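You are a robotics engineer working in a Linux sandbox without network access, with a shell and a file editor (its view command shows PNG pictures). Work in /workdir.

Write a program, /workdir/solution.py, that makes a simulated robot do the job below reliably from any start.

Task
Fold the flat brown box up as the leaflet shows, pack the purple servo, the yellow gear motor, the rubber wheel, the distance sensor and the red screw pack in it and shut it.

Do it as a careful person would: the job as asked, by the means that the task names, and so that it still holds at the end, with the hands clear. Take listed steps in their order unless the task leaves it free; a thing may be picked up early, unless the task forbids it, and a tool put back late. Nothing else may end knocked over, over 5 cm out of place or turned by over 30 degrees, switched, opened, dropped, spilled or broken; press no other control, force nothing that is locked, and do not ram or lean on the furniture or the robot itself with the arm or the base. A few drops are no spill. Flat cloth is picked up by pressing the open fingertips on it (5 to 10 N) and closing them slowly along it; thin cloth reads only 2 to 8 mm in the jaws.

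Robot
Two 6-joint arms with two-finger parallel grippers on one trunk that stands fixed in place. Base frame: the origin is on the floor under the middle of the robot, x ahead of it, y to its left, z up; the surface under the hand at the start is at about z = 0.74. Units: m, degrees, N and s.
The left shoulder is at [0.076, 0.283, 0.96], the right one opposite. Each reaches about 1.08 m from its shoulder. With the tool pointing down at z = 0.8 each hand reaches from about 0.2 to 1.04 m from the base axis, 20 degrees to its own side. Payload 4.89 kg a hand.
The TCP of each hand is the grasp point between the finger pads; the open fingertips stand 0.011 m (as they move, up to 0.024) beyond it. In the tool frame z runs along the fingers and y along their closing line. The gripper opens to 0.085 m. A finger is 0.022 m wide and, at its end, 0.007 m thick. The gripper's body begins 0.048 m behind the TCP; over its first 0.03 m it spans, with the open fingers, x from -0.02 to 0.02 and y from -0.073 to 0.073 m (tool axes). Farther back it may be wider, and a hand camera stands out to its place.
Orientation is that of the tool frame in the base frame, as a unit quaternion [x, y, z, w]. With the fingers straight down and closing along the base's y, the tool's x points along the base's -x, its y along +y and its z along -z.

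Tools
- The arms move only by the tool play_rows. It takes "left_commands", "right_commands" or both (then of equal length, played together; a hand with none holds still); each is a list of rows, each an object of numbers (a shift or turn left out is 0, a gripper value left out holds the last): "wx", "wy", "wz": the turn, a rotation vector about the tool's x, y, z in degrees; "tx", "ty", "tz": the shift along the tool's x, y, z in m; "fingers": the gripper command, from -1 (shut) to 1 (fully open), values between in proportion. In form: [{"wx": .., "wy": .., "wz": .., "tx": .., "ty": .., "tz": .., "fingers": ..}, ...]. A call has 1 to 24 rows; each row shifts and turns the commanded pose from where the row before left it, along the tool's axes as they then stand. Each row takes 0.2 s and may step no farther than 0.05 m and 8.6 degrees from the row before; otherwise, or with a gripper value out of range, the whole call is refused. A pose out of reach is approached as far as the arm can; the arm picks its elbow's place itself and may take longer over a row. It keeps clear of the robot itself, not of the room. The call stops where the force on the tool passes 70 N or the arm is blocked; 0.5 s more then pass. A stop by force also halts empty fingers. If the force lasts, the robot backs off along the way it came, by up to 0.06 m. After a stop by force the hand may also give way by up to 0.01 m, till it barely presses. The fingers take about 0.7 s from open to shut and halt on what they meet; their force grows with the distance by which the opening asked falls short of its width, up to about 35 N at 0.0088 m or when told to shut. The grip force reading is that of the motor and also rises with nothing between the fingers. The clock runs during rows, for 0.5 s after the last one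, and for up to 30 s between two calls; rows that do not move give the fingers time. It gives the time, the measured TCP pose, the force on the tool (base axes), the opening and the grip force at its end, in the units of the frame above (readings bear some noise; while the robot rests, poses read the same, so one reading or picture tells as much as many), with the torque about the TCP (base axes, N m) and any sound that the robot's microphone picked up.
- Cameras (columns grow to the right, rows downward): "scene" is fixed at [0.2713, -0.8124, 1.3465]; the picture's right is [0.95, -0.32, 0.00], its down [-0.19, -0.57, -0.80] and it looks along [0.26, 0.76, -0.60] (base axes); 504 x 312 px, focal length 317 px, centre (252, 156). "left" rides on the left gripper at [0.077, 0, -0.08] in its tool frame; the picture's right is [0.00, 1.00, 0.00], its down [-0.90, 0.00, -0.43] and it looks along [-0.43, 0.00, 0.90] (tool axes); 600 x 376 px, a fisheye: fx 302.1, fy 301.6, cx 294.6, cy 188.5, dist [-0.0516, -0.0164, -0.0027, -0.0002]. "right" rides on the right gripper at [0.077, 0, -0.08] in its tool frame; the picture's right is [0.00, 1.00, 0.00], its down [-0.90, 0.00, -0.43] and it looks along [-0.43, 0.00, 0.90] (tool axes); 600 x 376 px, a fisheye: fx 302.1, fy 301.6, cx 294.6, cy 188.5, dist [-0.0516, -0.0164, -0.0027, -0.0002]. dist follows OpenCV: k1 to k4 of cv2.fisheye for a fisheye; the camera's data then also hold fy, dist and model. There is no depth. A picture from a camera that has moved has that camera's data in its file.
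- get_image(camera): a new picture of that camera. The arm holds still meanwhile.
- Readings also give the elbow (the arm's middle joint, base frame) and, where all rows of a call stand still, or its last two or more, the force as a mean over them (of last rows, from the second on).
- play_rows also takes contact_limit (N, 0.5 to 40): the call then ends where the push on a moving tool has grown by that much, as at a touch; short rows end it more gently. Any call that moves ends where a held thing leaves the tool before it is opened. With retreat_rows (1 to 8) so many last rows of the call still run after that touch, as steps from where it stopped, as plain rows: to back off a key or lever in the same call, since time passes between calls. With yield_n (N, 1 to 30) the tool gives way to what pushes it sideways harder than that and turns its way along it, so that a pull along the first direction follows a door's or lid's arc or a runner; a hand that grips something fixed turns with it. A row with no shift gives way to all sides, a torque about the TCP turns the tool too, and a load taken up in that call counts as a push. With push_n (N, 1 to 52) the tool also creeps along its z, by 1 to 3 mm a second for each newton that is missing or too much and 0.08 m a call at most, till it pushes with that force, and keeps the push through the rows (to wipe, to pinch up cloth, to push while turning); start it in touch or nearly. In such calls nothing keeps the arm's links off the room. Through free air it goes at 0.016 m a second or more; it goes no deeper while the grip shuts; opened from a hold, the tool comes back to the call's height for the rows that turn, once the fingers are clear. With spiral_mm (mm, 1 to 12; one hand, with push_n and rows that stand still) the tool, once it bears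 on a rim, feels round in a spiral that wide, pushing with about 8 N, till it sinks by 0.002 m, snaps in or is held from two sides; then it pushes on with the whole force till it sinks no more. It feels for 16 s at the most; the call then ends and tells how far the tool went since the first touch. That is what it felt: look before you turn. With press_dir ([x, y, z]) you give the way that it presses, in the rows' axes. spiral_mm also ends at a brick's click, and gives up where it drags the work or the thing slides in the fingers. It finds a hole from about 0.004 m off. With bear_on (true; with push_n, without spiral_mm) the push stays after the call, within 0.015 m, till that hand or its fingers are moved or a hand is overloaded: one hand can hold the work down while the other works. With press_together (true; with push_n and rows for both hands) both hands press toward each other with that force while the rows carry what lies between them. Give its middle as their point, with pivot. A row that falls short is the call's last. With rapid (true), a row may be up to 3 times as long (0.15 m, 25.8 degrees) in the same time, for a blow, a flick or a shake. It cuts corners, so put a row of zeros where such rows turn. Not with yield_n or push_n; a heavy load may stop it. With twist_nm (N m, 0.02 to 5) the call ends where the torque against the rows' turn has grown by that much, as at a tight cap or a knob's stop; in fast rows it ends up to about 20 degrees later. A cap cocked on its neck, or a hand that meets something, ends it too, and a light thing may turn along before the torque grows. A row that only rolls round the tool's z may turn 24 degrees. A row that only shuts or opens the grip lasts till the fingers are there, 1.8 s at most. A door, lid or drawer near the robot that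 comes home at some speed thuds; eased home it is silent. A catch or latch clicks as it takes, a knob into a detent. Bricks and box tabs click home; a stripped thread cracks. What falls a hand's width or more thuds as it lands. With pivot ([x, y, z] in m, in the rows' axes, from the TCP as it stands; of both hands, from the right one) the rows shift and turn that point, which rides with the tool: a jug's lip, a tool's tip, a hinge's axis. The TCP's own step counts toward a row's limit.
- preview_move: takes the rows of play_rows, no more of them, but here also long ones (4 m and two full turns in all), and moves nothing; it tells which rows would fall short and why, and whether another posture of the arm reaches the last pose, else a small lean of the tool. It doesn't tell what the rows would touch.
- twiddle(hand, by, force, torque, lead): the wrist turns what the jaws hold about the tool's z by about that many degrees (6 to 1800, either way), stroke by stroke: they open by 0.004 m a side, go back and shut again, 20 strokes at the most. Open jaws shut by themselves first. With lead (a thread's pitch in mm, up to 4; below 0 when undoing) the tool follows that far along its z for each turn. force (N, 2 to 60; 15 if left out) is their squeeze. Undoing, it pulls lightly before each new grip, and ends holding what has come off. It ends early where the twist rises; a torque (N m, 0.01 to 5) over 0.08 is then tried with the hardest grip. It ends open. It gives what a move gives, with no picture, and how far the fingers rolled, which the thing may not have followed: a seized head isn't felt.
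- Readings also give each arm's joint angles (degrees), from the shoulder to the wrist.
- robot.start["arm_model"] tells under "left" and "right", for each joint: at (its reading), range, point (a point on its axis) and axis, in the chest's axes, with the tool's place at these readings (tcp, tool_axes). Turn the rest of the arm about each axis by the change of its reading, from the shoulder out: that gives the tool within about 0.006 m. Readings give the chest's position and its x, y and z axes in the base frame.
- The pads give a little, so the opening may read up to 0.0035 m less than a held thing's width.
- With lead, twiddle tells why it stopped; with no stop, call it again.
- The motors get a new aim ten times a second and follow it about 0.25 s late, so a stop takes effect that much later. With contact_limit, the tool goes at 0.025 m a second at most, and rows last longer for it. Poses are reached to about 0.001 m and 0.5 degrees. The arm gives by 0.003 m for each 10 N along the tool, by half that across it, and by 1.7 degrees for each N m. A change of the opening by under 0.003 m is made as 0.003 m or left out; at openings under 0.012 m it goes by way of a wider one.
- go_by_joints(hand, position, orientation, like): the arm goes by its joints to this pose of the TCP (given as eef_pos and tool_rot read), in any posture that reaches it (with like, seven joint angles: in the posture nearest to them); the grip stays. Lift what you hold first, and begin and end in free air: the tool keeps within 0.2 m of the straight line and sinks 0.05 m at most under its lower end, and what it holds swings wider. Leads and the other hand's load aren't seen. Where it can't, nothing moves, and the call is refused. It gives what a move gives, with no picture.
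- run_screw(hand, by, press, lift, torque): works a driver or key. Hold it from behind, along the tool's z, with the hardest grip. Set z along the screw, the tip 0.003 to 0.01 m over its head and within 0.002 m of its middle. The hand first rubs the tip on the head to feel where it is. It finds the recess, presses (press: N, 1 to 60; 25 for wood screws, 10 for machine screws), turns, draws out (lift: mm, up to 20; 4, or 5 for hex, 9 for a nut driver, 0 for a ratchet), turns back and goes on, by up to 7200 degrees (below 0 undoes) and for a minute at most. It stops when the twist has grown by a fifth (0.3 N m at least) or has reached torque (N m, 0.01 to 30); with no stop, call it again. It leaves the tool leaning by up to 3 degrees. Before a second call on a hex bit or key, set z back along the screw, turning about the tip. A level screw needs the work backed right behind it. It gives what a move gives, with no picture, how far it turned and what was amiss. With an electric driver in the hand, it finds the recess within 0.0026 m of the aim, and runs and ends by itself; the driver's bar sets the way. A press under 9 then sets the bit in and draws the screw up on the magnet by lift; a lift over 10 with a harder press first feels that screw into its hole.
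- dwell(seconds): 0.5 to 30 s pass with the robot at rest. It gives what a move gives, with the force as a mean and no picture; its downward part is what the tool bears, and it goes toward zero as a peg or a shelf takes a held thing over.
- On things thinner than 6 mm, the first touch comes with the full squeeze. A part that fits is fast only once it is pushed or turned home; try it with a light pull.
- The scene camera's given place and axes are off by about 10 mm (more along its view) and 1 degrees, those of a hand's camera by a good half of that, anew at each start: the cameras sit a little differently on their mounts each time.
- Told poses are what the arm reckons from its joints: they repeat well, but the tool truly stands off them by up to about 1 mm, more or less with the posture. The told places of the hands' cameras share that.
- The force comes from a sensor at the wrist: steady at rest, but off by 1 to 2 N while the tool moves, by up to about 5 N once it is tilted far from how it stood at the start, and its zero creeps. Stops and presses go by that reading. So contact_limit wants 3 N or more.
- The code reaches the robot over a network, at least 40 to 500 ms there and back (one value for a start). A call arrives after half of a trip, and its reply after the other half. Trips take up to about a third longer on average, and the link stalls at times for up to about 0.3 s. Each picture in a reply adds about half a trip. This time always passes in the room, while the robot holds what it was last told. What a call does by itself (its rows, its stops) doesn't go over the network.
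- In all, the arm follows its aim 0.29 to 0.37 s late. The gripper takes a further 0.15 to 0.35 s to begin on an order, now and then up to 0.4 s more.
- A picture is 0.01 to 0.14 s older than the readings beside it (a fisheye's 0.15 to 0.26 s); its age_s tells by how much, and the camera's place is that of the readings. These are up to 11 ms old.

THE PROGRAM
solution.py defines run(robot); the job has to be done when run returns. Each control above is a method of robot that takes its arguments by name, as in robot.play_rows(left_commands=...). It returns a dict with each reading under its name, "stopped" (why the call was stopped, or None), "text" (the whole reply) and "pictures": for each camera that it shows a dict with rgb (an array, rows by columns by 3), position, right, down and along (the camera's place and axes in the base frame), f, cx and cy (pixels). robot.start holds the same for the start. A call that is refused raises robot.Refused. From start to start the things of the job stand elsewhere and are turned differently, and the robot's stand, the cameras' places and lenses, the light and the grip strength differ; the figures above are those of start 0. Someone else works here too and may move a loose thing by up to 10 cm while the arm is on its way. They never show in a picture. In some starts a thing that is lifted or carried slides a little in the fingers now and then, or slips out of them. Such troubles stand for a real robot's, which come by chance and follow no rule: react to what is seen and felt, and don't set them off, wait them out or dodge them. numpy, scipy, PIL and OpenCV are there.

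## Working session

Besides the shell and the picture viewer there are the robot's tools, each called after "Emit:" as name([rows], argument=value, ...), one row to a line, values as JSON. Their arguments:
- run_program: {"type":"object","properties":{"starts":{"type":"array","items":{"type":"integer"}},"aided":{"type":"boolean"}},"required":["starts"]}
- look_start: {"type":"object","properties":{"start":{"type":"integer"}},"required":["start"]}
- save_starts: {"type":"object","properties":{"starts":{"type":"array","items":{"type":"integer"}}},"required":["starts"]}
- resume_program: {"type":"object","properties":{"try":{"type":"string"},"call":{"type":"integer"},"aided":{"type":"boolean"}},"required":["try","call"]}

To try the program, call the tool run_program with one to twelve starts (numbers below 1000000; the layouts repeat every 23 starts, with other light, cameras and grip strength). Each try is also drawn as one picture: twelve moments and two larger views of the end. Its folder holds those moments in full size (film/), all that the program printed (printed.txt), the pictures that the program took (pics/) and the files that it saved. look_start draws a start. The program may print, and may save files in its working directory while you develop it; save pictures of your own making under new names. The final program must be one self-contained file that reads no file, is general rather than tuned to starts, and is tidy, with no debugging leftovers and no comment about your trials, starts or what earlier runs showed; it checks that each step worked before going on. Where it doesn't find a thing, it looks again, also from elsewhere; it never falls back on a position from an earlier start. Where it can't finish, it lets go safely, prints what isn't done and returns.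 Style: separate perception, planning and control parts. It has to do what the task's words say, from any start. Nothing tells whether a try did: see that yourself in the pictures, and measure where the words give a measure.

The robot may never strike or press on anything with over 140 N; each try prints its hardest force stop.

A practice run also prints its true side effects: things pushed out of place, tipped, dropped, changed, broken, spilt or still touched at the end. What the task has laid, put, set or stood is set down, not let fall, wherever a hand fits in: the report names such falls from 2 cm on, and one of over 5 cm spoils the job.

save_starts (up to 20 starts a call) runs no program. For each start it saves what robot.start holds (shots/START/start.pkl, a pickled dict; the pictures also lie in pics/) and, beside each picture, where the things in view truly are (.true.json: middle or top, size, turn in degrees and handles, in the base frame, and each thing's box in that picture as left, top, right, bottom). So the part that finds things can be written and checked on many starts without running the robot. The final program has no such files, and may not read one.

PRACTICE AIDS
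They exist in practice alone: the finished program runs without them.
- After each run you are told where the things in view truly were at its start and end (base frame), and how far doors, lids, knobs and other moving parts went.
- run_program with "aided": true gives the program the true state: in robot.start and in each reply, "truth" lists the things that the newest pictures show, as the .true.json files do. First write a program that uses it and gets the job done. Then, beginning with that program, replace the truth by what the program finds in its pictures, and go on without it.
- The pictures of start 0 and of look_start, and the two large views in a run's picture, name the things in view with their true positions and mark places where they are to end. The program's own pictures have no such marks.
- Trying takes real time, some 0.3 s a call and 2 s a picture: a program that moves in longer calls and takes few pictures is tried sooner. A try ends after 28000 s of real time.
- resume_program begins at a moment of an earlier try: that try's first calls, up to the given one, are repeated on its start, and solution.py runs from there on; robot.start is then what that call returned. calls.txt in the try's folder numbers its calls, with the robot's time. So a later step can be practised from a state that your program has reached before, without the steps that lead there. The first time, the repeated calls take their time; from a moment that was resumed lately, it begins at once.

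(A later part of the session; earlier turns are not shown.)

```bash
cd /workdir/dev; cat src/s4_strokes.py src/s5_planner.py
```

```text
# ----------------------------------------------------- planning: the strokes

HOVER = 130.0       # fingertip height between strokes
CARRY = 100.0       # fingertip height with a part in the jaws; it may slide and hang lower
PRELOAD = 6.5       # how far inside an edge the fingertip aims to lift it
OPENING = 60.0      # the jaws' opening before they take a part
BITE = 5.0          # fingertip height when it takes a part

# A stroke is one way to do something: legs of poses in the box frame, and a cost.
Stroke = namedtuple("Stroke", "cost legs gap")
# A task offers strokes for one hand and aids for the other. The stroke touches some panels and sweeps them
# through some angles. The aid must lie within a few centimetres of it along "across". The outcome gives
# the least and the usual angle that each crease keeps.
Task = namedtuple("Task", "strokes aids touched sweep across outcome")

FLOOR_SPOTS = list(itertools.product((-50, -25, 0, 25, 50), (-50, -25, 0, 30, 55)))
LID_SPOTS = list(itertools.product((-50, -25, 0, 25, 50), (-170, -200, -230, -260)))

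# The outer pad's edge (b, z), the opening and the lean, as the jaws roll the inner wall over into its slots.
STRADDLE = [(150, 36, 85, 55), (125, 30, 85, 55), (105, 38, 85, 55), (88.5, 40, 85, 55), (88.5, 40, 58, 50),
            (88.5, 40, 53, 37), (88.5, 40, 48, 24), (88.5, 36, 44, 14), (88.5, 28, 44, 5), (88.5, 11, 44, 0),
            (88.5, 11, 26, 0), (88.5, 11, 13, 0)]
# The creases that the locked front wall holds square.
LOCKED = [name for name in PANELS if name.endswith(("side", "front ear")) or name in family("front wall")]


def variants(legs, face, side, offsets, swings=(0, 20, -20), gap=0.0):
    """The same stroke elsewhere along the crease, with the hand turned about or swung in its leading face."""
    corner = NAIL if face is X else PAD
    strokes = []
    for (rank, offset), swing, flip in itertools.product(enumerate(offsets), swings, (0, 180)):
        twist = turn(face, swing) @ turn(Z, flip)
        moved = [[Pose(p + offset * side - corner * abs(sin(swing)) * R[:, 2], R @ twist) for p, R in leg]
                 for leg in legs]
        strokes.append(Stroke(0.3 * rank + abs(swing) / 20 + flip / 900, moved, gap))
    return strokes


def holds(spots):
    """Ways to pin the card to the table with the shut fingers."""
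    stances = [(0.5, attitude(camera)) for camera in range(0, 360, 90)]
    stances += [(abs(lean - 22) / 20 + flip / 600, attitude(toward + flip, lean, toward))
                for lean in (15, 25, 35) for toward in range(0, 360, 45) for flip in (0, 180)]
    return [Stroke(cost + math.hypot(a, 0) / 500, [[Pose(np.array([a, b, 14.0]), R)]], 0.0)
            for a, b in spots for cost, R in stances]


def edge_lift(name, reach, rise, clear):
    """Legs that set the fingertip down beside a panel's free edge and lift that edge, pressed against it."""
    panel = PANELS[name]
    root, out, R = np.array([*panel.hinge, 0.0]), heading(panel.out), attitude(panel.out)
    entry = [Pose(root + (reach + PAD + 7 + clear) * out + 7 * Z, R), Pose(root + (reach + PAD + 7) * out + 2.5 * Z, R)]
    arc = []
    for t in np.linspace(0, rise, 6):
        radius = reach - np.interp(t, (25, 50), (PRELOAD, PRELOAD / 2))
        arc.append(Pose(root + (PAD + radius * cos(t) + CARD / 2 * sin(t)) * out + (radius * sin(t) - 2.5 * (t > 0)) * Z, R))
    return entry, arc


def crease_task(name, reach, lever, over, outcome, offsets=(0, 25, -25), clear=0.0):
    """Lifts a panel and folds it past its place, as the card springs back."""
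    panel = PANELS[name]
    root, out, R = np.array([*panel.hinge, 0.0]), heading(panel.out), attitude(panel.out)
    entry, arc = edge_lift(name, reach, 50, clear)

    def on_face(t):
        return root + (PAD + lever * cos(t) + CARD / 2 * sin(t)) * out + (lever * sin(t) + CARD / 2 * (1 - cos(t))) * Z

    heights = np.linspace(arc[-1].p[2], on_face(90)[2], 6)[1:-1]
    fold = [root + (PAD + (reach - CARD) * cos(t) + CARD / 2 * sin(t)) * out + z * Z
            for t, z in zip((58, 66, 74, 82), heights)]
    fold += [on_face(t) for t in np.linspace(90, over, 8)]
    back = [on_face(t) + 2 * Z for t in np.linspace(over, 90, 5)]
    back.append(on_face(90) + (10 + max(reach * cos(outcome[0]), clear)) * out + 5 * Z)
    legs = [entry, arc, [Pose(p, R) for p in fold], [Pose(p, R) for p in back]]
    side = heading(panel.out + 90)
    return Task(variants(legs, X, side, offsets), holds(LID_SPOTS if panel.parent == "lid" else FLOOR_SPOTS),
                family(name), [{name: t} for t in (90, (90 + over) / 2, over)], side, {name: outcome})


def ear_task(name, box, over, outcome):
    """Sweeps an ear round its crease; the fingertip pushes low, so as not to bend the side wall back."""
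    sa, sb = np.sign(PANELS[name].hinge)
    root = np.array([sa * (86.5 + 18 * cos(box.angles[PANELS[name].parent])), sb * 83.3, 19.0])
    away = azimuth((-0.6 * sa, 0.8 * sb))
    paths = [[root + np.interp(t, (-60, 30), (58, 42)) * np.array([-sa * sin(t - 21.6), sb * cos(t - 21.6), 0])
              for t in turns] for turns in (np.linspace(box.angles[name] - 25, over, 18),
                                            np.linspace(over, outcome[1] - 3, 8))]
    strokes, corner = [], box.blocks([name, PANELS[name].parent])
    for (lean, aside), camera in itertools.product(((18, 0), (18, 30), (18, -30), (8, 0), (18, 60), (18, -60)),
                                                   range(0, 360, 45)):
        R = attitude(away + camera, lean, away + aside)
        sweep, back = ([Pose(p + 6 * R[:, 2], R) for p in path] for path in paths)
        cost = (18 - lean * cos(aside)) / 10 * (1 + abs(sin(camera))) + abs(sin(camera)) / 2
        room = (distance_to(corner, hand_body(*box.frame.pose(sweep[0]), 0)) - HAND_SPHERES[:, 3]).min()
        strokes.append(Stroke(cost if room > 4 else np.inf, [sweep[:1], sweep[1:], back[1:]], 0.0))
    return Task(strokes, holds(FLOOR_SPOTS), [name], [{name: 90}, {name: over}], None, {name: outcome})


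def curl_task(lean):
    """Lifts the far end of the front panels a little and pushes it back, so that they buckle at the wall's top.

    A finger that leans over the edge does so even where the wall has risen already.
    """
    entry, arc = edge_lift("front wall", 109.5, 30, 0)
    R = attitude(90, lean, 270)
    push, back = ([Pose(np.array([0, b + PAD * cos(lean), z + PAD * sin(lean)]), R) for b, z in path]
                  for path in ([(178, 47), (162, 51), (150, 54), (140, 54), (129, 50), (109, 44), (93, 41)], [(159, 40), (184, 60)]))
    return Task(variants([entry, arc, push, back], X, X, (0, 12, -12)), holds(FLOOR_SPOTS), family("front wall"),
                [{"front wall": 30, "wall top": 130}], X, {"front wall": (-5, 7), "wall top": (45, 69)})


def lock_task():
    """Takes the front wall and the inner wall between the jaws and closes them on each other."""
    poses = []
    for b, z, gap, lean in STRADDLE:
        R = attitude(180, lean, 90)
        poses.append(Pose(np.array([0, b, z]) + gap / 2 * np.array([0, -cos(lean), sin(lean)])
                          + shortening(gap) * R[:, 2], R))
    return Task(variants([poses[:1], poses[1:]], Y, X, (0,), (0, 15, -15), STRADDLE[0][2]), holds(FLOOR_SPOTS),
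                family("front wall") + [name for name in PANELS if "front ear" in name],
                [{"front wall": 90, "wall top": t} for t in (60, 90, 135)], X,
                {**dict.fromkeys(LOCKED, (0, 90)), "front wall": (80, 90)})


def behind_lid(wall, lid, radius, lean):
    """The back of the fingers against the outside of the lid, or of the back wall where the radius is negative."""
    slope = wall + lid
    normal = np.array([0, sin(slope), cos(slope)])
    crease = np.array([0, -86.5 - 53.2 * cos(wall), CARD / 2 + 53.2 * sin(wall)])
    touch = crease + radius * np.array([0, -cos(slope), sin(slope)]) - CARD / 2 * normal
    front, up = np.array([0, cos(lean), sin(lean)]), np.array([0, -sin(lean), cos(lean)])
    corner = max((NAIL * front, KNUCKLE * front + 6.5 * up, -NAIL * front), key=lambda v: v @ normal)
    return Pose(touch - corner, attitude(180, lean, 270))


def over_crease(lean, height):
    """The back of the fingers rolling over the top edge of the upright back wall."""
    front, up = np.array([0, cos(lean), sin(lean)]), np.array([0, -sin(lean), cos(lean)])
    return Pose(np.array([0, -89.9, 54.7]) - KNUCKLE * front - height * up, attitude(180, lean, 270))


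def from_behind(points, lean):
    return [Pose(np.array([0, b, z], float), attitude(180, lean, 270)) for b, z in points]


def lid_task():
    """Raises the lid by its flap, so that it stays ajar for a finger."""
    arc = [(-144.7 - 181 * cos(t), 181 * sin(t) - 3) for t in np.linspace(6.5, 70, 9)]
    legs = [from_behind(points, 42) for points in ([(-365, 17)], arc, arc[-2:-5:-1] + [(-350, 110)])]
    return Task(variants(legs, Y, X, (0, 25, -25)), holds(FLOOR_SPOTS), family("back wall"),
                [{"back wall": 25, "lid": 60}], None, {"lid": (9, 16)})


def back_wall_task():
    """Scoops the lid up, slides down to its root and pushes the back wall upright."""
    scoop = from_behind([(-292, 25)] + [(-139.7 - 154 * cos(t), 154 * sin(t)) for t in np.linspace(12, 45, 5)], 50)
    slide = [behind_lid(*state, 50) for state in ((8, 50, 145), (8, 63, 140), (8, 63, 60), (10, 62, 20))]
    push = [behind_lid(wall, lid, 8, 45) for wall, lid in ((15, 58), (28, 52), (42, 46), (58, 42), (74, 39), (90, 37))]
    legs = [from_behind([(-350, 25)], 50), scoop + slide + push, push[-2:1:-1] + from_behind([(-235, 45)], 45)]
    return Task(variants(legs, Y, X, (0, 25, -25)), holds(FLOOR_SPOTS), family("back wall"),
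                [{"back wall": 90, "lid": 40}], None, {"back wall": (28, 40), "lid": (15, 33)})


def shut_task():
    """One hand brings the back wall and the lid over; the other stops the box, then tucks the flap in."""
    wall = [behind_lid(angle, 0, -13, lean) for angle, lean in ((28, 50), (45, 42), (60, 35), (75, 25), (88, 10))]
    roll = [over_crease(*state) for state in ((0, 20), (-10, 20), (-20, 20), (-30, 20), (-34, 10), (-36, 0))]
    lid = [behind_lid(80, 75, radius, lean) for radius, lean in ((25, -25), (45, -5), (65, 10))]
    lower = [[behind_lid(90, angle, 59, 10)] for angle in (72, 84, 93)]
    legs = [from_behind([(-235, 30)], 50), from_behind([(-160, 16)], 50) + wall + roll + lid, *lower]

    def in_front(points, lean):
        return [Pose(np.array([0, b, z], float), attitude(90, lean, 90)) for b, z in points]

    aids = [in_front([(120, 45)], 45), in_front([(97, 36)], 45),
            in_front([(140, 40), (150, 84)], 45) + in_front([(135, 84)], 8),
            in_front([(102.5, 81.5), (97.5, 73.5), (91, 66.5), (82, 62)], 8), in_front([(80, 64)], 30),
            in_front([(110, 75), (150, 100)], 30)]
    return Task(variants(legs, Y, X, (0, 20, -20)), variants(aids, X, X, (0, 20, -20)), list(PANELS), [], X,
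                {"back wall": (84, 90), "lid": (86, 90)})


def drags(wall, angle, shift):
    """Ways to pinch a standing wall and take the box along by a shift (a, b, turn)."""
    panel = PANELS[wall]
    out = heading(panel.out)
    pinch = Pose(np.array([*panel.hinge, 28.0]) + (28 / math.tan(math.radians(angle)) - 3 * (wall == "front wall")) * out,
                 attitude(panel.out + 90, 90 - angle, panel.out))
    strokes = variants([[pinch]], Y, heading(panel.out + 90), (0,), gap=40.0)
    steps = [(s * np.array([*shift[:2], 0]), turn(Z, s * shift[2])) for s in np.linspace(0, 1, 7)[1:]]
    return [Stroke(cost, [[entry], [Pose(by + R @ entry.p, R @ entry.R) for by, R in steps]], gap)
            for cost, ((entry,),), gap in strokes]


def overviews():
    """Sets of high poses from which the hand cameras see the table; the later ones are for a second look."""
    def high(x, y, camera):
        return Pose(np.array([x, y, TABLE + 330.0]), attitude(camera))

    return [[{"left": high(420, 200, 180), "right": high(420, -400, 180)},
             {"left": high(560, 120, 170), "right": high(560, -260, 190)}],
            [{"left": high(700, 250, 150), "right": high(720, -250, 180)},
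             {"left": high(450, 300, 90), "right": high(620, -450, 230)}],
            [{"left": high(480, 100, 0), "right": high(480, -450, 290)}]]


def grasps(name):
    """Ways to take a part across its width, in the part's own frame."""
    part = PARTS[name]
    return [stroke for angle in range(0, 180, part.period) for stroke in
            variants([[Pose(np.array([part.grip, 0, BITE - shortening(part.width)]), attitude(angle))]], Y, X, (0,),
                     (0, 15, -15, 30, -30, 40, -40), OPENING)]


# ------------------------------------------- planning: choices and free ways

COMFORT = 25.0      # clearance beyond which more is of no use
PARK = {"left": Pose(np.array([400.0, 480.0, TABLE + 330]), attitude(180)),
        "right": Pose(np.array([400.0, -560.0, TABLE + 330]), attitude(180))}
EASY = 2.5          # the cost of a task that is not worth improving on
# Shifts of the box (a, b, turn) that are tried where it is cramped.
SHIFTS = list(itertools.product((-50, -25, 0, 25, 50, 80), (-40, 0, 40, 80, 120, 160), (-30, -20, -10, 0, 10, 20)))


def strain(room):
    return np.where(room < 0, np.inf, 8 * np.maximum(1 - room / COMFORT, 0) ** 2)


def stacked(poses):
    return Pose(np.array([pose.p for pose in poses]), np.array([pose.R for pose in poses]))


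def samples(stroke):
    """A few poses that stand for a stroke, with two on the way down to it and one above its end."""
    poses = [pose for leg in stroke.legs for pose in leg]
    kept = sorted({*np.linspace(0, len(poses) - 1, min(len(poses), 9)).round().astype(int),
                   *np.cumsum([len(leg) for leg in stroke.legs]) - 1})
    return stacked([raised(poses[0], HOVER), raised(poses[0], HOVER / 2), *(poses[k] for k in kept),
                    raised(poses[-1], HOVER)])


class Planner:
    """Chooses the strokes that leave the arms most room, and finds the ways between them."""

    def __init__(self, arms, scene):
        self.arms = arms
        self.scene = scene

    def room(self, hand, poses, gap, walls, touching):
        """The arm's spheres and their least clearance at each pose; touching fingers are left out."""
        centres, room = self.arms[hand].body(*poses, gap)
        near = centres[..., -len(HAND_SPHERES):, :]
        table = np.where(FINGERS, 1e3, centres[..., 2] - TABLE - RADIUS).min(-1)
        card = (distance_to(walls, near) - HAND_SPHERES[:, 3] + 1e3 * touching * FINGERS[-len(HAND_SPHERES):]).min(-1)
        leaflet = (distance_to(self.scene.obstacles, centres) - RADIUS).min(-1) - 6
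        return centres, np.minimum.reduce([room, 3 * table, 3 * card, leaflet])

    def rate(self, hand, strokes, frame, walls, touching=False, taking=None):
        """The cost of each stroke for a hand, and the arm's spheres along it."""
        p, R = stacked([samples(stroke) for stroke in strokes])
        centres, room = self.room(hand, Pose(frame.point(p), frame.R @ R), strokes[0].gap, walls, touching)
        near = centres[..., -len(HAND_SPHERES):, :]
        parts = (distance_to(self.scene.part_blocks([taking]), near) - HAND_SPHERES[:, 3]).min((-1, -2))
        crowding = 10 * np.maximum(1 - parts / 8, 0) ** 2
        return np.array([stroke.cost for stroke in strokes]) + strain(room.min(-1)) + crowding, centres

    def rate_alone(self, hand, *arguments):
        """The cost of each stroke for a hand while the other is parked."""
        costs, bodies = self.rate(hand, *arguments)
        parked = self.arms[other(hand)].body(*stacked([PARK[other(hand)]]), MAX_GAP)[0]
        return costs + strain(room_between(np.concatenate(bodies), parked).reshape(len(costs), -1).min(1))

    def judders(self, hand, strokes, frame):
        """Which strokes slide the fingertip on the table away from a nearby shoulder, where it digs in."""
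        start = frame.point([stroke.legs[0][-1].p for stroke in strokes])
        slide = frame.point([stroke.legs[1][0].p for stroke in strokes]) - start
        centre, _, out, _ = self.arms[hand].wrist_axes(start, -Z)
        near = length((centre - self.arms[hand].base)[:, :2]) < 385
        return (start[:, 2] < TABLE + 6) & near & (dot(unit(slide), out) > cos(70))

    def pair(self, task, box, shunned=None):
        """The cost of the best way to do a task, the working hand, its stroke and the other hand's aid."""
        swept = [block for angles in task.sweep for block in box.folded(angles).blocks(task.touched)]
        untouched = [name for name in PANELS if name not in task.touched]
        spots = np.array([aid.legs[0][0].p for aid in task.aids])
        best = (np.inf, None, None, None)
        for hand in HANDS:
            costs, bodies = self.rate(hand, task.strokes, box.frame, box.blocks(untouched), touching=True)
            costs += 6 * (hand == shunned) + 10 * self.judders(hand, task.strokes, box.frame)
            if costs.min() >= best[0]:
                continue
            aid_costs, aid_bodies = self.rate(other(hand), task.aids, box.frame, box.blocks(), not task.sweep)
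            aid_costs += strain(3 * (distance_to(swept, aid_bodies[:, 2]) - RADIUS).min(-1))
            for k in np.argsort(costs)[:16]:
                total = costs[k] + aid_costs
                if task.across is not None:
                    offset = np.abs((spots - task.strokes[k].legs[0][0].p) @ task.across)
                    total += np.where(offset > 40, np.inf, offset / 60)
                hopeful = np.argsort(total)[:np.sum(total < best[0])]
                for some in np.array_split(hopeful, len(hopeful) // 100 + 1):
                    if some.size and total[some[0]] < best[0]:
                        total[some] += strain(self.apart(bodies[k], aid_bodies[some]))
                        j = some[np.argmin(total[some])]
                        if total[j] < best[0]:
                            best = (total[j], hand, task.strokes[k], task.aids[j])
        return best

    @staticmethod
    def apart(worker, aids):
        """The clearance between a stroke and each aid: while the aid goes down, and while the stroke runs."""
        waiting = room_between(worker[:1], np.concatenate(aids)).reshape(len(aids), -1)
        working = room_between(worker, np.concatenate(aids[:, 2:-1])).min(0).reshape(len(aids), -1)
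        return np.minimum(waiting.min(1), working.min(1))

    def nearness(self, box):
        """How near the box comes to the parts outside it and to the leaflet, up to what is safe."""
        outline = np.concatenate([box.points(name, rim(name)) for name in PANELS])
        loose = self.scene.part_blocks(list(filter(self.scene.is_packed, PARTS)))
        return np.minimum([distance_to(blocks, outline).min() for blocks in (loose, self.scene.obstacles)], (30, 20))

    def shifts(self):
        """Safe shifts of the box to places round its present and its first one, with their costs, cheapest first."""
        box, home = self.scene.box, self.scene.home
        ends = [start.moved(*shift) for start in [box.frame] + [home] * int(home.apart(box.frame, 100) > 30)
                for shift in SHIFTS]
        feet = [(a, b, 0) for a in (-70, 70) for b in (80, -80)] + [(a, -270, 0) for a in (-50, 50)]
        shifts = [(*box.frame.local(end.origin)[:2], wrap(end.angle - box.frame.angle))
                  for end in ends if self.scene.on_table(end.point(feet))]
        least = self.nearness(box) - 1
        for size, shift in sorted((2 + math.hypot(*shift[:2]) / 50 + abs(shift[2]) / 10, shift) for shift in shifts):
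            stages = (Box(box.frame.moved(*(s * np.array(shift))), box.angles) for s in (1, 0.75, 0.5, 0.25))
            if all((self.nearness(stage) >= least).all() for stage in stages):
                yield size, shift

    def relocation(self, cost, cost_at):
        """The hand, stroke and shift that drag the box to where a step costs less, if that is worth it."""
        box, best = self.scene.box, None
        walls = [name for name in ("front wall", "far side", "near side") if box.angles[name] > 65]
        for size, shift in self.shifts() if walls and cost > EASY + 2 else []:
            if size + EASY >= cost:
                break
            there = size + max(cost_at(Box(box.frame.moved(*shift), box.angles)), EASY)
            strokes = [stroke for wall in walls for stroke in drags(wall, box.angles[wall], shift)]
            for hand in HANDS if there < cost else []:
                costs = there + self.rate_alone(hand, strokes, box.frame, box.blocks(family("lid")))
                if costs.min() < cost:
                    cost, best = costs.min(), (hand, strokes[np.argmin(costs)], shift)
        return best

    def close_views(self):
        """For each hand, low poses round the blank that turn its camera different ways."""
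        views = []
        for hand, camera in itertools.product(HANDS, (90, 180, 270)):
            strokes = [Stroke(abs(b - middle) / 50 + abs(a) / 30 + abs(turned) / 15,
                              [[Pose(np.array([a, b, 170.0]), attitude(camera + turned))]], 0.0)
                       for middle in [-80 - 90 * sin(camera)] for a in (-40, 0, 40, 80)
                       for b in range(-250, 101, 50) for turned in (0, 30, -30)]
            costs = self.rate_alone(hand, strokes, self.scene.box.frame, [])
            if costs.min() < np.inf:
                views.append({hand: self.scene.box.frame.pose(strokes[np.argmin(costs)].legs[0][0])})
        return views

    def transfer(self, name, box):
        """The cost of the best way to pack a part, the hand, its grasp, and the part's place in the box frame."""
        strokes, (a, b, angle) = grasps(name), PARTS[name].slot
        walls, best = box.blocks(), (np.inf, None, None, None)
        for hand in HANDS:
            taking = self.rate_alone(hand, strokes, self.scene.parts[name], walls, False, name)
            for flip in range(0, 360, min(PARTS[name].period, 180)):
                fitting = [abs((turn(Z, flip) @ stroke.legs[0][0].R[:, 1]) @ Y) > 0.99 for stroke in strokes]
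                narrow = [stroke._replace(gap=PARTS[name].width + 8) for stroke in strokes]
                placing = self.rate_alone(hand, narrow, box.frame.moved(a, b, angle + flip, CARD), walls, True, name)
                total = np.where(fitting, taking + placing, np.inf)
                if total.min() < best[0]:
                    best = (total.min(), hand, strokes[np.argmin(total)], (a, b, angle + flip, CARD))
        return best

    def route(self, hand, start, end, gap, load, partner):
        """The lowest roomy way over to a pose, and its least clearance; a load reaches so far from the fingertips."""
        walls = self.scene.box.blocks() if self.scene.box else []
        ways = []
        for height in (0, 190, 260, 340):
            first, last = raised(start, TABLE + height), raised(end, TABLE + height)
            across = self.arms[hand].between(first, last)
            upright = [Pose(p, low.R) for low, high in ((start, first), (end, last)) for p in np.linspace(low.p, high.p, 5)]
            poses = stacked(upright + across)
            centres, room = self.room(hand, poses, gap, walls, False)
            room = np.minimum.reduce([room, room_between(centres, partner)[:, 0], distance_to(walls, poses.p) - load])
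            ways.append((round(room.min() - min(room[0] - 3, 0)), [first, *across, end]))
            if ways[-1][0] >= COMFORT / 2:
                break
        return max(ways, key=lambda way: way[0])

    def arrange(self, poses, gaps, loads, targets):
        """Moves, hand by hand, to the targets; a hand that is in the other's way goes aside first."""
        orders = []
        for count, first in itertools.product(range(3), HANDS):
            aside = [(hand, PARK[hand]) for hand in (other(first), first)[:count]]
            now, moves, least = dict(poses), [], np.inf
            for hand, target in aside + [(hand, targets[hand]) for hand in (first, other(first)) if hand in targets]:
                partner = self.arms[other(hand)].body(*stacked([now[other(hand)]]), gaps[other(hand)])[0]
                room, way = self.route(hand, now[hand], target, gaps[hand], loads[hand], partner)
                now[hand], least = target, min(least, room)
                moves.append((hand, way))
            if least >= COMFORT / 2:
                return moves
            orders.append((least, moves))
        least, moves = max(orders, key=lambda order: order[0])
        if least < 0:
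            raise Trouble("the arms find no free way")
        return moves
```

```bash
cd /workdir/dev; cat src/s6_control.py src/s7_job.py; cat mk2.sh; cat m_all.py; cat t29.py
```

```text
# ------------------------------------------------------------------- control

GIVE = 0.42         # how far a fingertip lags behind its aim, for each newton against it


def tip_pose(reading, hand):
    R = Rotation.from_quat(reading[hand + "_tool_rot"]).as_matrix()
    return Pose(np.array(reading[hand + "_eef_pos"]) * 1000 + TIP * R[:, 2], R)


def rows_between(start, end, step):
    a, b = (pose.p - TIP * pose.R[:, 2] for pose in (start, end))
    twist = Rotation.from_matrix(start.R.T @ end.R).as_rotvec()
    count = math.ceil(max(length(b - a) / step, math.degrees(length(twist)) / 8.0) - 0.02)
    rows, R = [], start.R
    for _ in range(count):
        values = [*(R.T @ (b - a) / count / 1000), *np.degrees(twist / count)]
        rows.append({key: float(v) for key, v in zip(("tx", "ty", "tz", "wx", "wy", "wz"), values)})
        R = R @ cv2.Rodrigues(twist / count)[0]
    return rows


def jaw_command(gap):
    return float(np.clip(2 * gap / MAX_GAP - 1, -1, 1))


class Hands:
    """Moves the hands by rows. It keeps each hand's aim, and its trail since it was last in free air."""

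    def __init__(self, robot):
        self.robot = robot
        self.reading = robot.start
        self.aim = {hand: self.pose(hand) for hand in HANDS}
        self.trail = {hand: [] for hand in HANDS}

    def pose(self, hand):
        return tip_pose(self.reading, hand)

    def force(self, hand):
        return np.array(self.reading[hand + "_force"])

    def gap(self, hand):
        return max(self.reading[hand + "_finger_gap"] * 1000, 0.0)

    def holds(self, hand):
        return self.gap(hand) > 8 and self.reading[hand + "_grasp_force"] > 8

    def reckon_aim(self, hand):
        """Takes the aim from where the hand is and what it pushes against."""
        self.aim[hand] = Pose(self.pose(hand).p - GIVE * self.force(hand), self.pose(hand).R)

    def play(self, hand, rows, **options):
        """Tells whether all rows ran."""
        for first in range(0, len(rows), 24):
            try:
                self.reading = self.robot.play_rows(**{hand + "_commands": rows[first:first + 24]}, **options)
            except self.robot.Refused as refusal:
                raise Trouble(f"the {hand} arm refused a move: {refusal}") from None
            if self.reading["stopped"]:
                return False
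        return True

    def follow(self, hand, poses, step, limit=None, gap=None):
        """Passes through the poses, by at most a step in each row; tells whether it got to the last."""
        rows = [row for a, b in itertools.pairwise([self.aim[hand], *poses]) for row in rows_between(a, b, step)]
        if gap is not None and abs(gap - self.gap(hand)) > 2:
            rows += [{} for _ in range(3 - len(rows))]
            for row, opening in zip(rows, np.linspace(self.gap(hand), gap, len(rows) + 1)[1:]):
                row["fingers"] = jaw_command(opening)
        done = not rows or self.play(hand, rows + [{}], **({"contact_limit": limit} if limit else {}))
        self.aim[hand] = poses[-1] if done and poses else self.pose(hand)
        return done

    def travel(self, hand, poses, step=40.0):
        """Moves through free air."""
        done = self.follow(hand, poses, step)
        self.aim[hand], self.trail[hand] = self.pose(hand), []
        if not done or length(self.aim[hand].p - poses[-1].p) > 8:
            raise Trouble(f"the {hand} hand did not arrive")

    def trace(self, hand, poses, step=8.0, limit=35):
        """Moves in touch with the work."""
        self.trail[hand] += [self.aim[hand], *poses]
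        if not self.follow(hand, poses, step, limit) or length(self.pose(hand).p - poses[-1].p) > 20:
            raise Trouble(f"the {hand} hand is blocked")

    def squeeze_along(self, hand, pose, gap):
        """Moves while the jaws close. Card that gives way between them ends a call, so it goes on after that."""
        self.trail[hand] += [self.aim[hand], pose]
        for _ in range(4):
            self.follow(hand, [pose], 6.0, 40, gap)
            if length(self.pose(hand).p - pose.p) < 6:
                return
            self.reckon_aim(hand)
        raise Trouble(f"the {hand} hand is blocked")

    def descend(self, hand, pose):
        """Comes down to a pose, feeling its way over the last part."""
        above = raised(pose, max(pose.p[2] + 12, TABLE + 62))
        self.trail[hand] += [self.aim[hand], above]
        if not self.follow(hand, [above], 30.0):
            raise Trouble(f"the {hand} hand is blocked")
        self.trace(hand, [pose], limit=8)

    def shift(self, hand, by, step, limit=None):
        return self.follow(hand, [Pose(self.aim[hand].p + by, self.aim[hand].R)], step, limit)

    def rise(self, hand, height=HOVER):
        """Lifts the hand off its work."""
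        if self.force(hand)[2] > 12:
            self.shift(hand, 25 * Z, 12.0)
            self.aim[hand] = self.pose(hand)
        self.travel(hand, [raised(self.aim[hand], TABLE + height)], 25.0)

    def back_out(self, hand):
        """Goes back along the trail, from its first pose that is near the hand."""
        if self.trail[hand]:
            apart = length(stacked(self.trail[hand]).p - self.pose(hand).p)
            here = np.argmax(apart < apart.min() + 5)
            self.reckon_aim(hand)
            self.follow(hand, self.trail[hand][:here][::-1], 12.0, 40)
            self.aim[hand] = self.pose(hand)
        self.rise(hand)

    def set_gap(self, hand, gap):
        """Opens or shuts the jaws; tells the opening that they come to."""
        self.play(hand, [{"fingers": jaw_command(gap)}])
        return self.gap(hand)

    def bear_down(self, hand, force):
        """Presses straight down and keeps that push while the other hand works."""
        def press(rows):
            self.play(hand, rows, push_n=force, press_dir=(self.pose(hand).R.T @ -Z).tolist(), bear_on=True)

        before = self.force(hand)
        press([{}] * 10)
        p, R = self.pose(hand)
        # The arm bends sideways as it presses; unrelieved, that would drag the card along.
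        press(rows_between(Pose(p, R), Pose(p + GIVE * (self.force(hand) - before) * (X + Y), R), 3.0) + [{}] * 2)
        self.aim[hand] = self.pose(hand)
        if self.force(hand)[2] < 0.6 * force:
            raise Trouble(f"the {hand} hand finds nothing to hold down")

    def skim(self, hand, bearing=3.5):
        """Feels for the table and bears on it lightly."""
        before = self.force(hand)[2]
        self.shift(hand, (TABLE - 1.5 - self.aim[hand].p[2]) * Z, 0.5)
        excess = self.force(hand)[2] - before - bearing
        if abs(excess) > 1.2:
            self.shift(hand, 0.35 * excess * Z, 0.5)

    def lever(self, hand, arc, free):
        """Carries an edge along an arc, pressed against it; tells from the force in free air whether it slipped off."""
        inward = unit((arc[-1].p - arc[0].p) * (X + Y))
        preload = (free - self.force(hand)) @ inward
        missing = np.clip(PRELOAD - GIVE * preload, -3, 4)
        self.trace(hand, [Pose(p + missing * inward, R) for p, R in [self.aim[hand], *arc[1:]]], 20.0, None)
        return preload > 4 and (free - self.force(hand)) @ inward < 2.5
# ------------------------------------------------------------------- the job

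TRIES = 4
HOLD_FORCE = 45
LOCKED_WALL = 12.0  # most that the front wall measures across once its tabs are home


class Job:
    """The steps of the job, each tried again until it is seen to have worked."""

    def __init__(self, robot):
        chest = np.array(robot.start["chest position"]) * 1000
        arms = {hand: Arm(robot.start["arm_model"][hand], chest, side) for hand, side in zip(HANDS, (1, -1))}
        self.scene = Scene()
        self.hands = Hands(robot)
        self.eyes = Eyes(robot, arms, self.hands, self.scene)
        self.planner = Planner(arms, self.scene)

    # Moves that all steps share

    def go(self, targets, step=40.0):
        poses = {hand: self.hands.aim[hand] for hand in HANDS}
        gaps = {hand: self.hands.gap(hand) for hand in HANDS}
        loads = {hand: 28 * self.hands.holds(hand) for hand in HANDS}
        for hand, way in self.planner.arrange(poses, gaps, loads, targets):
            self.hands.travel(hand, way, step)

    def legs(self, stroke):
        return [[self.scene.box.frame.pose(pose) for pose in leg] for leg in stroke.legs]

    def ready(self, strokes):
        """Brings each hand over its stroke, the others aside; tells whether the box is still where it was."""
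        self.go({**PARK, **{hand: raised(self.legs(stroke)[0][0], TABLE + HOVER) for hand, stroke in strokes.items()}})
        for hand, stroke in strokes.items():
            if abs(self.hands.gap(hand) - stroke.gap) > 2:
                self.hands.set_gap(hand, stroke.gap)
        return self.eyes.watch_box() < 12

    def let_go(self):
        """Frees both hands from whatever they are doing, the working one before the one that holds."""
        for hand in sorted(HANDS, key=lambda hand: self.hands.force(hand)[2]):
            if self.hands.trail[hand] and 3 < self.hands.gap(hand) < 70:
                self.hands.set_gap(hand, self.hands.gap(hand) + 15)
            self.hands.back_out(hand)

    def persist(self, step):
        """Runs a step until it reports success, looking afresh after any trouble."""
        reason = "it did not hold"
        for attempt in range(TRIES):
            try:
                if step(attempt):
                    return
            except Trouble as trouble:
                reason = str(trouble)
                self.let_go()
                self.look_round()
        raise Trouble(reason)

    # Finding things

    def look_from(self, poses):
        """Takes pictures from those of the poses that a hand can get to."""
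        views = []
        for targets in poses:
            try:
                self.go({**PARK, **targets})
            except Trouble:
                continue
            views += self.eyes.views(targets)
        return views

    def overview(self):
        views = self.eyes.views(["scene"])
        for poses in overviews():
            views += self.look_from(poses)
            if self.eyes.find_all(views):
                break
        if self.scene.box is None:
            raise Trouble("the flat box is not to be seen")
        return views

    def survey(self):
        """Finds the things and calibrates the cameras on the blank, which must keep its place meanwhile."""
        for hand in HANDS:
            self.hands.travel(hand, [raised(self.hands.aim[hand], TABLE + 330)])
            self.hands.set_gap(hand, 0)
        for _ in range(TRIES):
            views = self.overview() + self.look_from(self.planner.close_views())
            self.go(PARK)
            last = self.eyes.views(CAMERAS)
            if self.eyes.find_box(last) < 15:
                self.eyes.calibrate(views + last, self.scene.box)
                self.eyes.find_parts(views + last)
                self.scene.mark_table()
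                return
        raise Trouble("the box does not stay in place")

    def look_round(self):
        """Looks for the box and the parts anew, from high up and then from elsewhere."""
        views = self.eyes.views(["scene"])
        for poses in overviews():
            views += self.look_from(poses)
            self.eyes.find_box(views)
            if self.eyes.find_parts(views) == set(PARTS):
                break

    # Folding

    def plan(self, task, shunned=None):
        """Brings the hands to a task, after dragging the box elsewhere if it is cramped where it is."""
        for _ in range(TRIES):
            cost, hand, stroke, aid = self.planner.pair(task, self.scene.box, shunned)
            drag = self.planner.relocation(cost, lambda box: self.planner.pair(task, box, shunned)[0])
            if drag:
                self.drag(*drag)
            elif hand is None:
                raise Trouble("the arms have no room for it")
            elif self.ready({hand: stroke, other(hand): aid}):
                return hand, stroke, aid
        raise Trouble("the box does not stay in place")

    def drag(self, hand, stroke, shift):
        if self.ready({hand: stroke}):
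            (entry,), way = self.legs(stroke)
            self.hands.descend(hand, entry)
            if self.hands.set_gap(hand, 0) < 1:
                raise Trouble("the wall is not in the jaws")
            self.hands.trace(hand, way, limit=15)
            self.scene.move_box(Box(self.scene.box.frame.moved(*shift), self.scene.box.angles))
            self.hands.set_gap(hand, stroke.gap)
            self.hands.rise(hand)
            self.eyes.watch_box()

    def fold(self, make_task, work):
        """One hand holds the card down while the other works. Retries fold farther, or swap the hands."""
        shunned = None

        def step(attempt):
            nonlocal shunned
            task = make_task(5 * attempt)
            hand, stroke, aid = self.plan(task, shunned)
            shunned = hand
            self.hands.descend(other(hand), self.legs(aid)[0][0])
            self.hands.bear_down(other(hand), HOLD_FORCE)
            self.eyes.expect({name: usual for name, (_, usual) in task.outcome.items()})
            self.hands.descend(hand, self.legs(stroke)[0][0])
            work(hand, self.legs(stroke), task)
            self.hands.rise(hand)
            self.hands.rise(other(hand))
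            shunned = hand if attempt else None
            return self.check(task, 3 * attempt)

        self.persist(step)

    def check(self, task, slack):
        self.eyes.watch_box()
        return all(self.scene.box.angles[name] >= least - slack for name, (least, _) in task.outcome.items())

    def push(self, hand, legs, _task):
        for leg in legs[1:]:
            self.hands.trace(hand, leg, 10.0, None)

    def crease(self, hand, legs, task):
        """An edge that slips off the fingertip stays a little raised, so the next pass gets under it."""
        entry, arc = legs[:2]
        for _ in range(TRIES):
            self.hands.trace(hand, entry, limit=8)
            free = self.hands.force(hand)
            self.hands.skim(hand)
            if not self.hands.shift(hand, (arc[0].p - self.hands.aim[hand].p) * (X + Y), 2.0, 40):
                raise Trouble("the fingertip digs into the table")
            if not self.hands.lever(hand, arc, free):
                return self.push(hand, legs[1:], task)
            self.hands.travel(hand, [raised(entry[-1], arc[-1].p[2])], 20.0)
        raise Trouble("the edge slips off the fingertip")

    def lock(self, hand, legs, _task):
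        for pose, (_, _, gap, _) in zip(legs[1], STRADDLE[1:]):
            self.hands.squeeze_along(hand, pose, gap)
        if self.hands.set_gap(hand, 0) > LOCKED_WALL:
            # The tabs drag on the floor; pulling outward adds to the force of the inner jaw.
            self.hands.shift(hand, 12 * self.scene.box.frame.R @ Y, 2.0, 30)
            self.hands.follow(hand, legs[1][-1:], 3.0, 30)
        across = self.hands.gap(hand)
        self.hands.set_gap(hand, 30)
        if not 6 < across < LOCKED_WALL:
            raise Trouble("the inner wall did not go home")

    def fold_sides(self):
        def side(name):
            return lambda more: crease_task(name, 53.5, 42, 172 + more, (76, 82), (0, 25, -25, 55, -55))

        for name in sorted(("far side", "near side"), key=lambda n: self.planner.pair(side(n)(0), self.scene.box)[0]):
            self.fold(side(name), self.crease)

    def fold_ears(self, end, over, outcome):
        for name in (f"far {end} ear", f"near {end} ear"):
            self.fold(lambda more: ear_task(name, self.scene.box, over + more, outcome), self.push)

    def turn_ears_in(self):
        self.fold_ears("front", 145, (55, 75))
        self.fold_ears("back", 110, (30, 52))

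    def fold_front(self):
        self.fold(lambda _: curl_task(25 if self.scene.box.angles["front wall"] > 20 else 0), self.crease)
        self.fold(lambda more: crease_task("front wall", 55, 41, 92 + more, (35, 48), clear=42), self.crease)
        self.fold(lambda _: lock_task(), self.lock)
        self.scene.box = self.scene.box.folded(dict.fromkeys(LOCKED, 90.0))

    def fold_back(self):
        """The back ears must stand square, or they block the back wall; the side walls can bear that only now."""
        self.fold_ears("back", 172, (82, 88))
        for name in ("far wing", "near wing"):
            self.fold(lambda more: crease_task(name, 43.5, 33, 176 + more, (84, 91), (0, 16, -16, 32, -32)), self.crease)
        self.fold(lambda more: crease_task("flap", 45.3, 34, 102 + more, (40, 51)), self.crease)
        self.fold(lambda _: lid_task(), self.push)
        self.fold(lambda _: back_wall_task(), self.push)

    # Packing

    def make_room(self, name):
        """Drags the box away from a part that lies too near it."""
        drag = not self.scene.is_packed(name) and self.planner.relocation(
            np.inf, lambda box: self.planner.transfer(name, box)[0])
        if not drag:
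            raise Trouble(f"no hand has room to take the {name}")
        self.drag(*drag)

    def pick(self, name):
        """Takes a part; tells the hand, the grasp and where in the box the part is to go."""
        for _ in range(TRIES):
            if name not in self.scene.parts:
                raise Trouble(f"the {name} is not to be seen")
            frame = self.scene.parts[name]
            _, hand, grasp, slot = self.planner.transfer(name, self.scene.box)
            if hand is None:
                self.make_room(name)
                continue
            self.go({**PARK, hand: raised(frame.pose(grasp.legs[0][0]), TABLE + HOVER)})
            self.hands.set_gap(hand, grasp.gap)
            if self.eyes.watch_part(name, hand, frame) and frame.apart(self.scene.parts[name], 15) < 9:
                self.hands.descend(hand, self.scene.parts[name].pose(grasp.legs[0][0]))
                self.hands.set_gap(hand, 0)
                if not self.hands.holds(hand):
                    raise Trouble(f"the {name} is not in the jaws")
                del self.scene.parts[name]
                return hand, grasp, slot
        raise Trouble(f"the {name} does not stay in place")

    def lower(self, hand, target):
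        """Brings a part down till it bears, and lets go of it unless that is too high for the lid."""
        self.hands.travel(hand, [raised(target, TABLE + CARRY)])
        if self.hands.follow(hand, [raised(target, target.p[2] + 5)], 4.0, 6):
            self.hands.shift(hand, -6.5 * Z, 1.2, 5)
        if self.hands.pose(hand).p[2] > target.p[2] + 28:
            self.hands.rise(hand, CARRY)
            raise Trouble("something is in the way")
        self.hands.set_gap(hand, self.hands.gap(hand) + 9)
        self.hands.rise(hand)

    def carry(self, hand, target):
        self.go({hand: raised(target, TABLE + CARRY)}, 25.0)
        if not self.hands.holds(hand):
            raise Trouble("the part slipped out of the jaws")

    def place(self, name, hand, grasp, slot):
        """Sets a part into the box; if that cannot be done, it goes back to where it was taken."""
        def target():
            return self.scene.box.frame.moved(*slot).pose(grasp.legs[0][0])

        source = self.hands.aim[hand]
        try:
            self.hands.rise(hand, CARRY)
            for _ in range(TRIES):
                self.carry(hand, target())
                if self.eyes.watch_box() < 12:
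                    break
            self.lower(hand, target())
        except Trouble:
            if self.hands.holds(hand):
                self.carry(hand, source)
                self.lower(hand, source)
            raise
        if not self.eyes.watch_part(name, hand, self.scene.box.frame):
            self.look_round()

    def pack(self, name):
        """A part that slips and falls into the box is taken up and set down again, if the jaws find room."""
        def step(_):
            self.place(name, *self.pick(name))
            return self.scene.is_packed(name)

        try:
            self.persist(step)
        except Trouble:
            if not self.scene.is_packed(name):
                raise

    # Shutting

    def shut(self):
        def step(_):
            task = shut_task()
            hand, stroke, aid = self.plan(task)
            for mover, legs in ((other(hand), self.legs(aid)), (hand, self.legs(stroke))):
                self.hands.descend(mover, legs[0][0])
                self.hands.trace(mover, legs[1], limit=25)
            self.hands.trace(other(hand), self.legs(aid)[2])
            self.scene.box = self.scene.box.folded({"back wall": 90.0, "lid": 59.0})
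            self.eyes.watch_box()
            self.eyes.expect({"back wall": 90, "lid": 90})
            self.hands.trace(hand, self.legs(stroke)[1][-1:])
            for tuck, lower in zip(self.legs(aid)[3:], self.legs(stroke)[2:]):
                self.hands.trace(other(hand), tuck, 5.0, 25)
                self.hands.trace(hand, lower, 3.0, 25)
            self.hands.shift(hand, 15 * Z, 4.0)
            for mover in HANDS:
                self.hands.rise(mover, 2 * HOVER)
            self.scene.box = self.scene.box.folded({"flap": 90.0})
            return self.check(task, 0)

        self.persist(step)

    def run(self):
        steps = [("find the things", self.survey), ("fold the sides", self.fold_sides),
                 ("turn the ears in", self.turn_ears_in), ("lock the front wall", self.fold_front),
                 ("fold the wings, the flap and the back wall", self.fold_back),
                 *((f"pack the {name}", functools.partial(self.pack, name)) for name in PARTS),
                 ("shut the lid", self.shut)]
        for done, (_, step) in enumerate(steps):
            try:
                step()
            except Trouble as trouble:
                print(f"Not done, as {trouble}: " + "; ".join(label for label, _ in steps[done:]))
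                break
        else:
            print("The box is folded, packed and shut.")
        try:
            self.let_go()
            self.go(PARK)
        except Trouble as trouble:
            print(f"The hands are not parked, as {trouble}.")


def run(robot):
    Job(robot).run()
# usage: mk2.sh main.py   (dev build with recorder)
cd /workdir/dev; touch src/s3_perception.py; cat src/s1*.py src/s2*.py src/s3*.py src/s4*.py src/s5*.py src/s6*.py src/s7*.py model0.py stub.py trace.py $2 $1 > ../solution.py; python3 -m py_compile ../solution.py
def run(robot): traced(robot, lambda job, R: job.run())
from off import *
run='069_start240'; L=data.load(run); S=pickle.load(open(f'../runs/{run}/states.pkl','rb'))[483]
rig=Rig(*S['rig']); box=Box(Frame(*S['frame']),S['angles']); name='distance sensor'
for lo,hi in ((509,517),(509,529),(531,539),(553,561),(512,512),(516,516),(520,520),(524,524),(528,528)):
    ks=[k for k,l in enumerate(L) if lo<=l['n']<=hi]; V=[view_of(L,k,rig) for k in ks]
    G=truth_part(truth_at(L,0,ks[-1]+1)[name]); F=search_part(name,V,box)
    g=sorted((p for v in V for p in patches(v,LOOKS[name],box)),key=lambda p:p.doubt)[:3]
    print(lo,hi,F and err(F,G),[round(fit_part(name,r,g,0)[0],2) for r in (0,105,180)] if g else '')
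# all close views and surveys
import collections
E_=collections.defaultdict(list)
for f in sorted(glob.glob('../runs/06[89]*/states.pkl')):
    run=f.split('/')[2]; L=data.load(run); SS=pickle.load(open(f,'rb')); log=open(f.replace('states.pkl','log.txt')).read().split('\n'); idx={l['n']:k for k,l in enumerate(L)}
    n0=min(SS); V=[view_of(L,k,Rig(*SS[n0]['rig'])) for k in range(5)]; T=truth_at(L,0,12)
    for name in PARTS:
        F=search_part(name,V,Box(Frame(*SS[n0]['frame'])))
        if name in T: E_[name,'high'].append([*np.abs(err(F,truth_part(T[name]))[:2]),0 if 'wheel' in name else abs((err(F,truth_part(T[name]))[2]+90)%180-90)] if F else [99]*3)
    for l in log:
        if ' see ' in l:
            n=int(l.split()[0][1:]); name=next(p for p in PARTS if p in l); S=SS[max(k for k in SS if k<n)]; k=idx[n]
            T=truth_at(L,0,k+1); F=search_part(name,[view_of(L,k,Rig(*S['rig']))],Box(truth_frame(T),S['angles']))
            e=err(F,truth_part(T[name])) if F else [99]*3
            E_[name,'close'].append([abs(e[0]),abs(e[1]),0 if 'wheel' in name else abs((e[2]+90)%180-90)])
for k,v in sorted(E_.items()): print(k,len(v),np.median(v,0),np.max(v,0))
```

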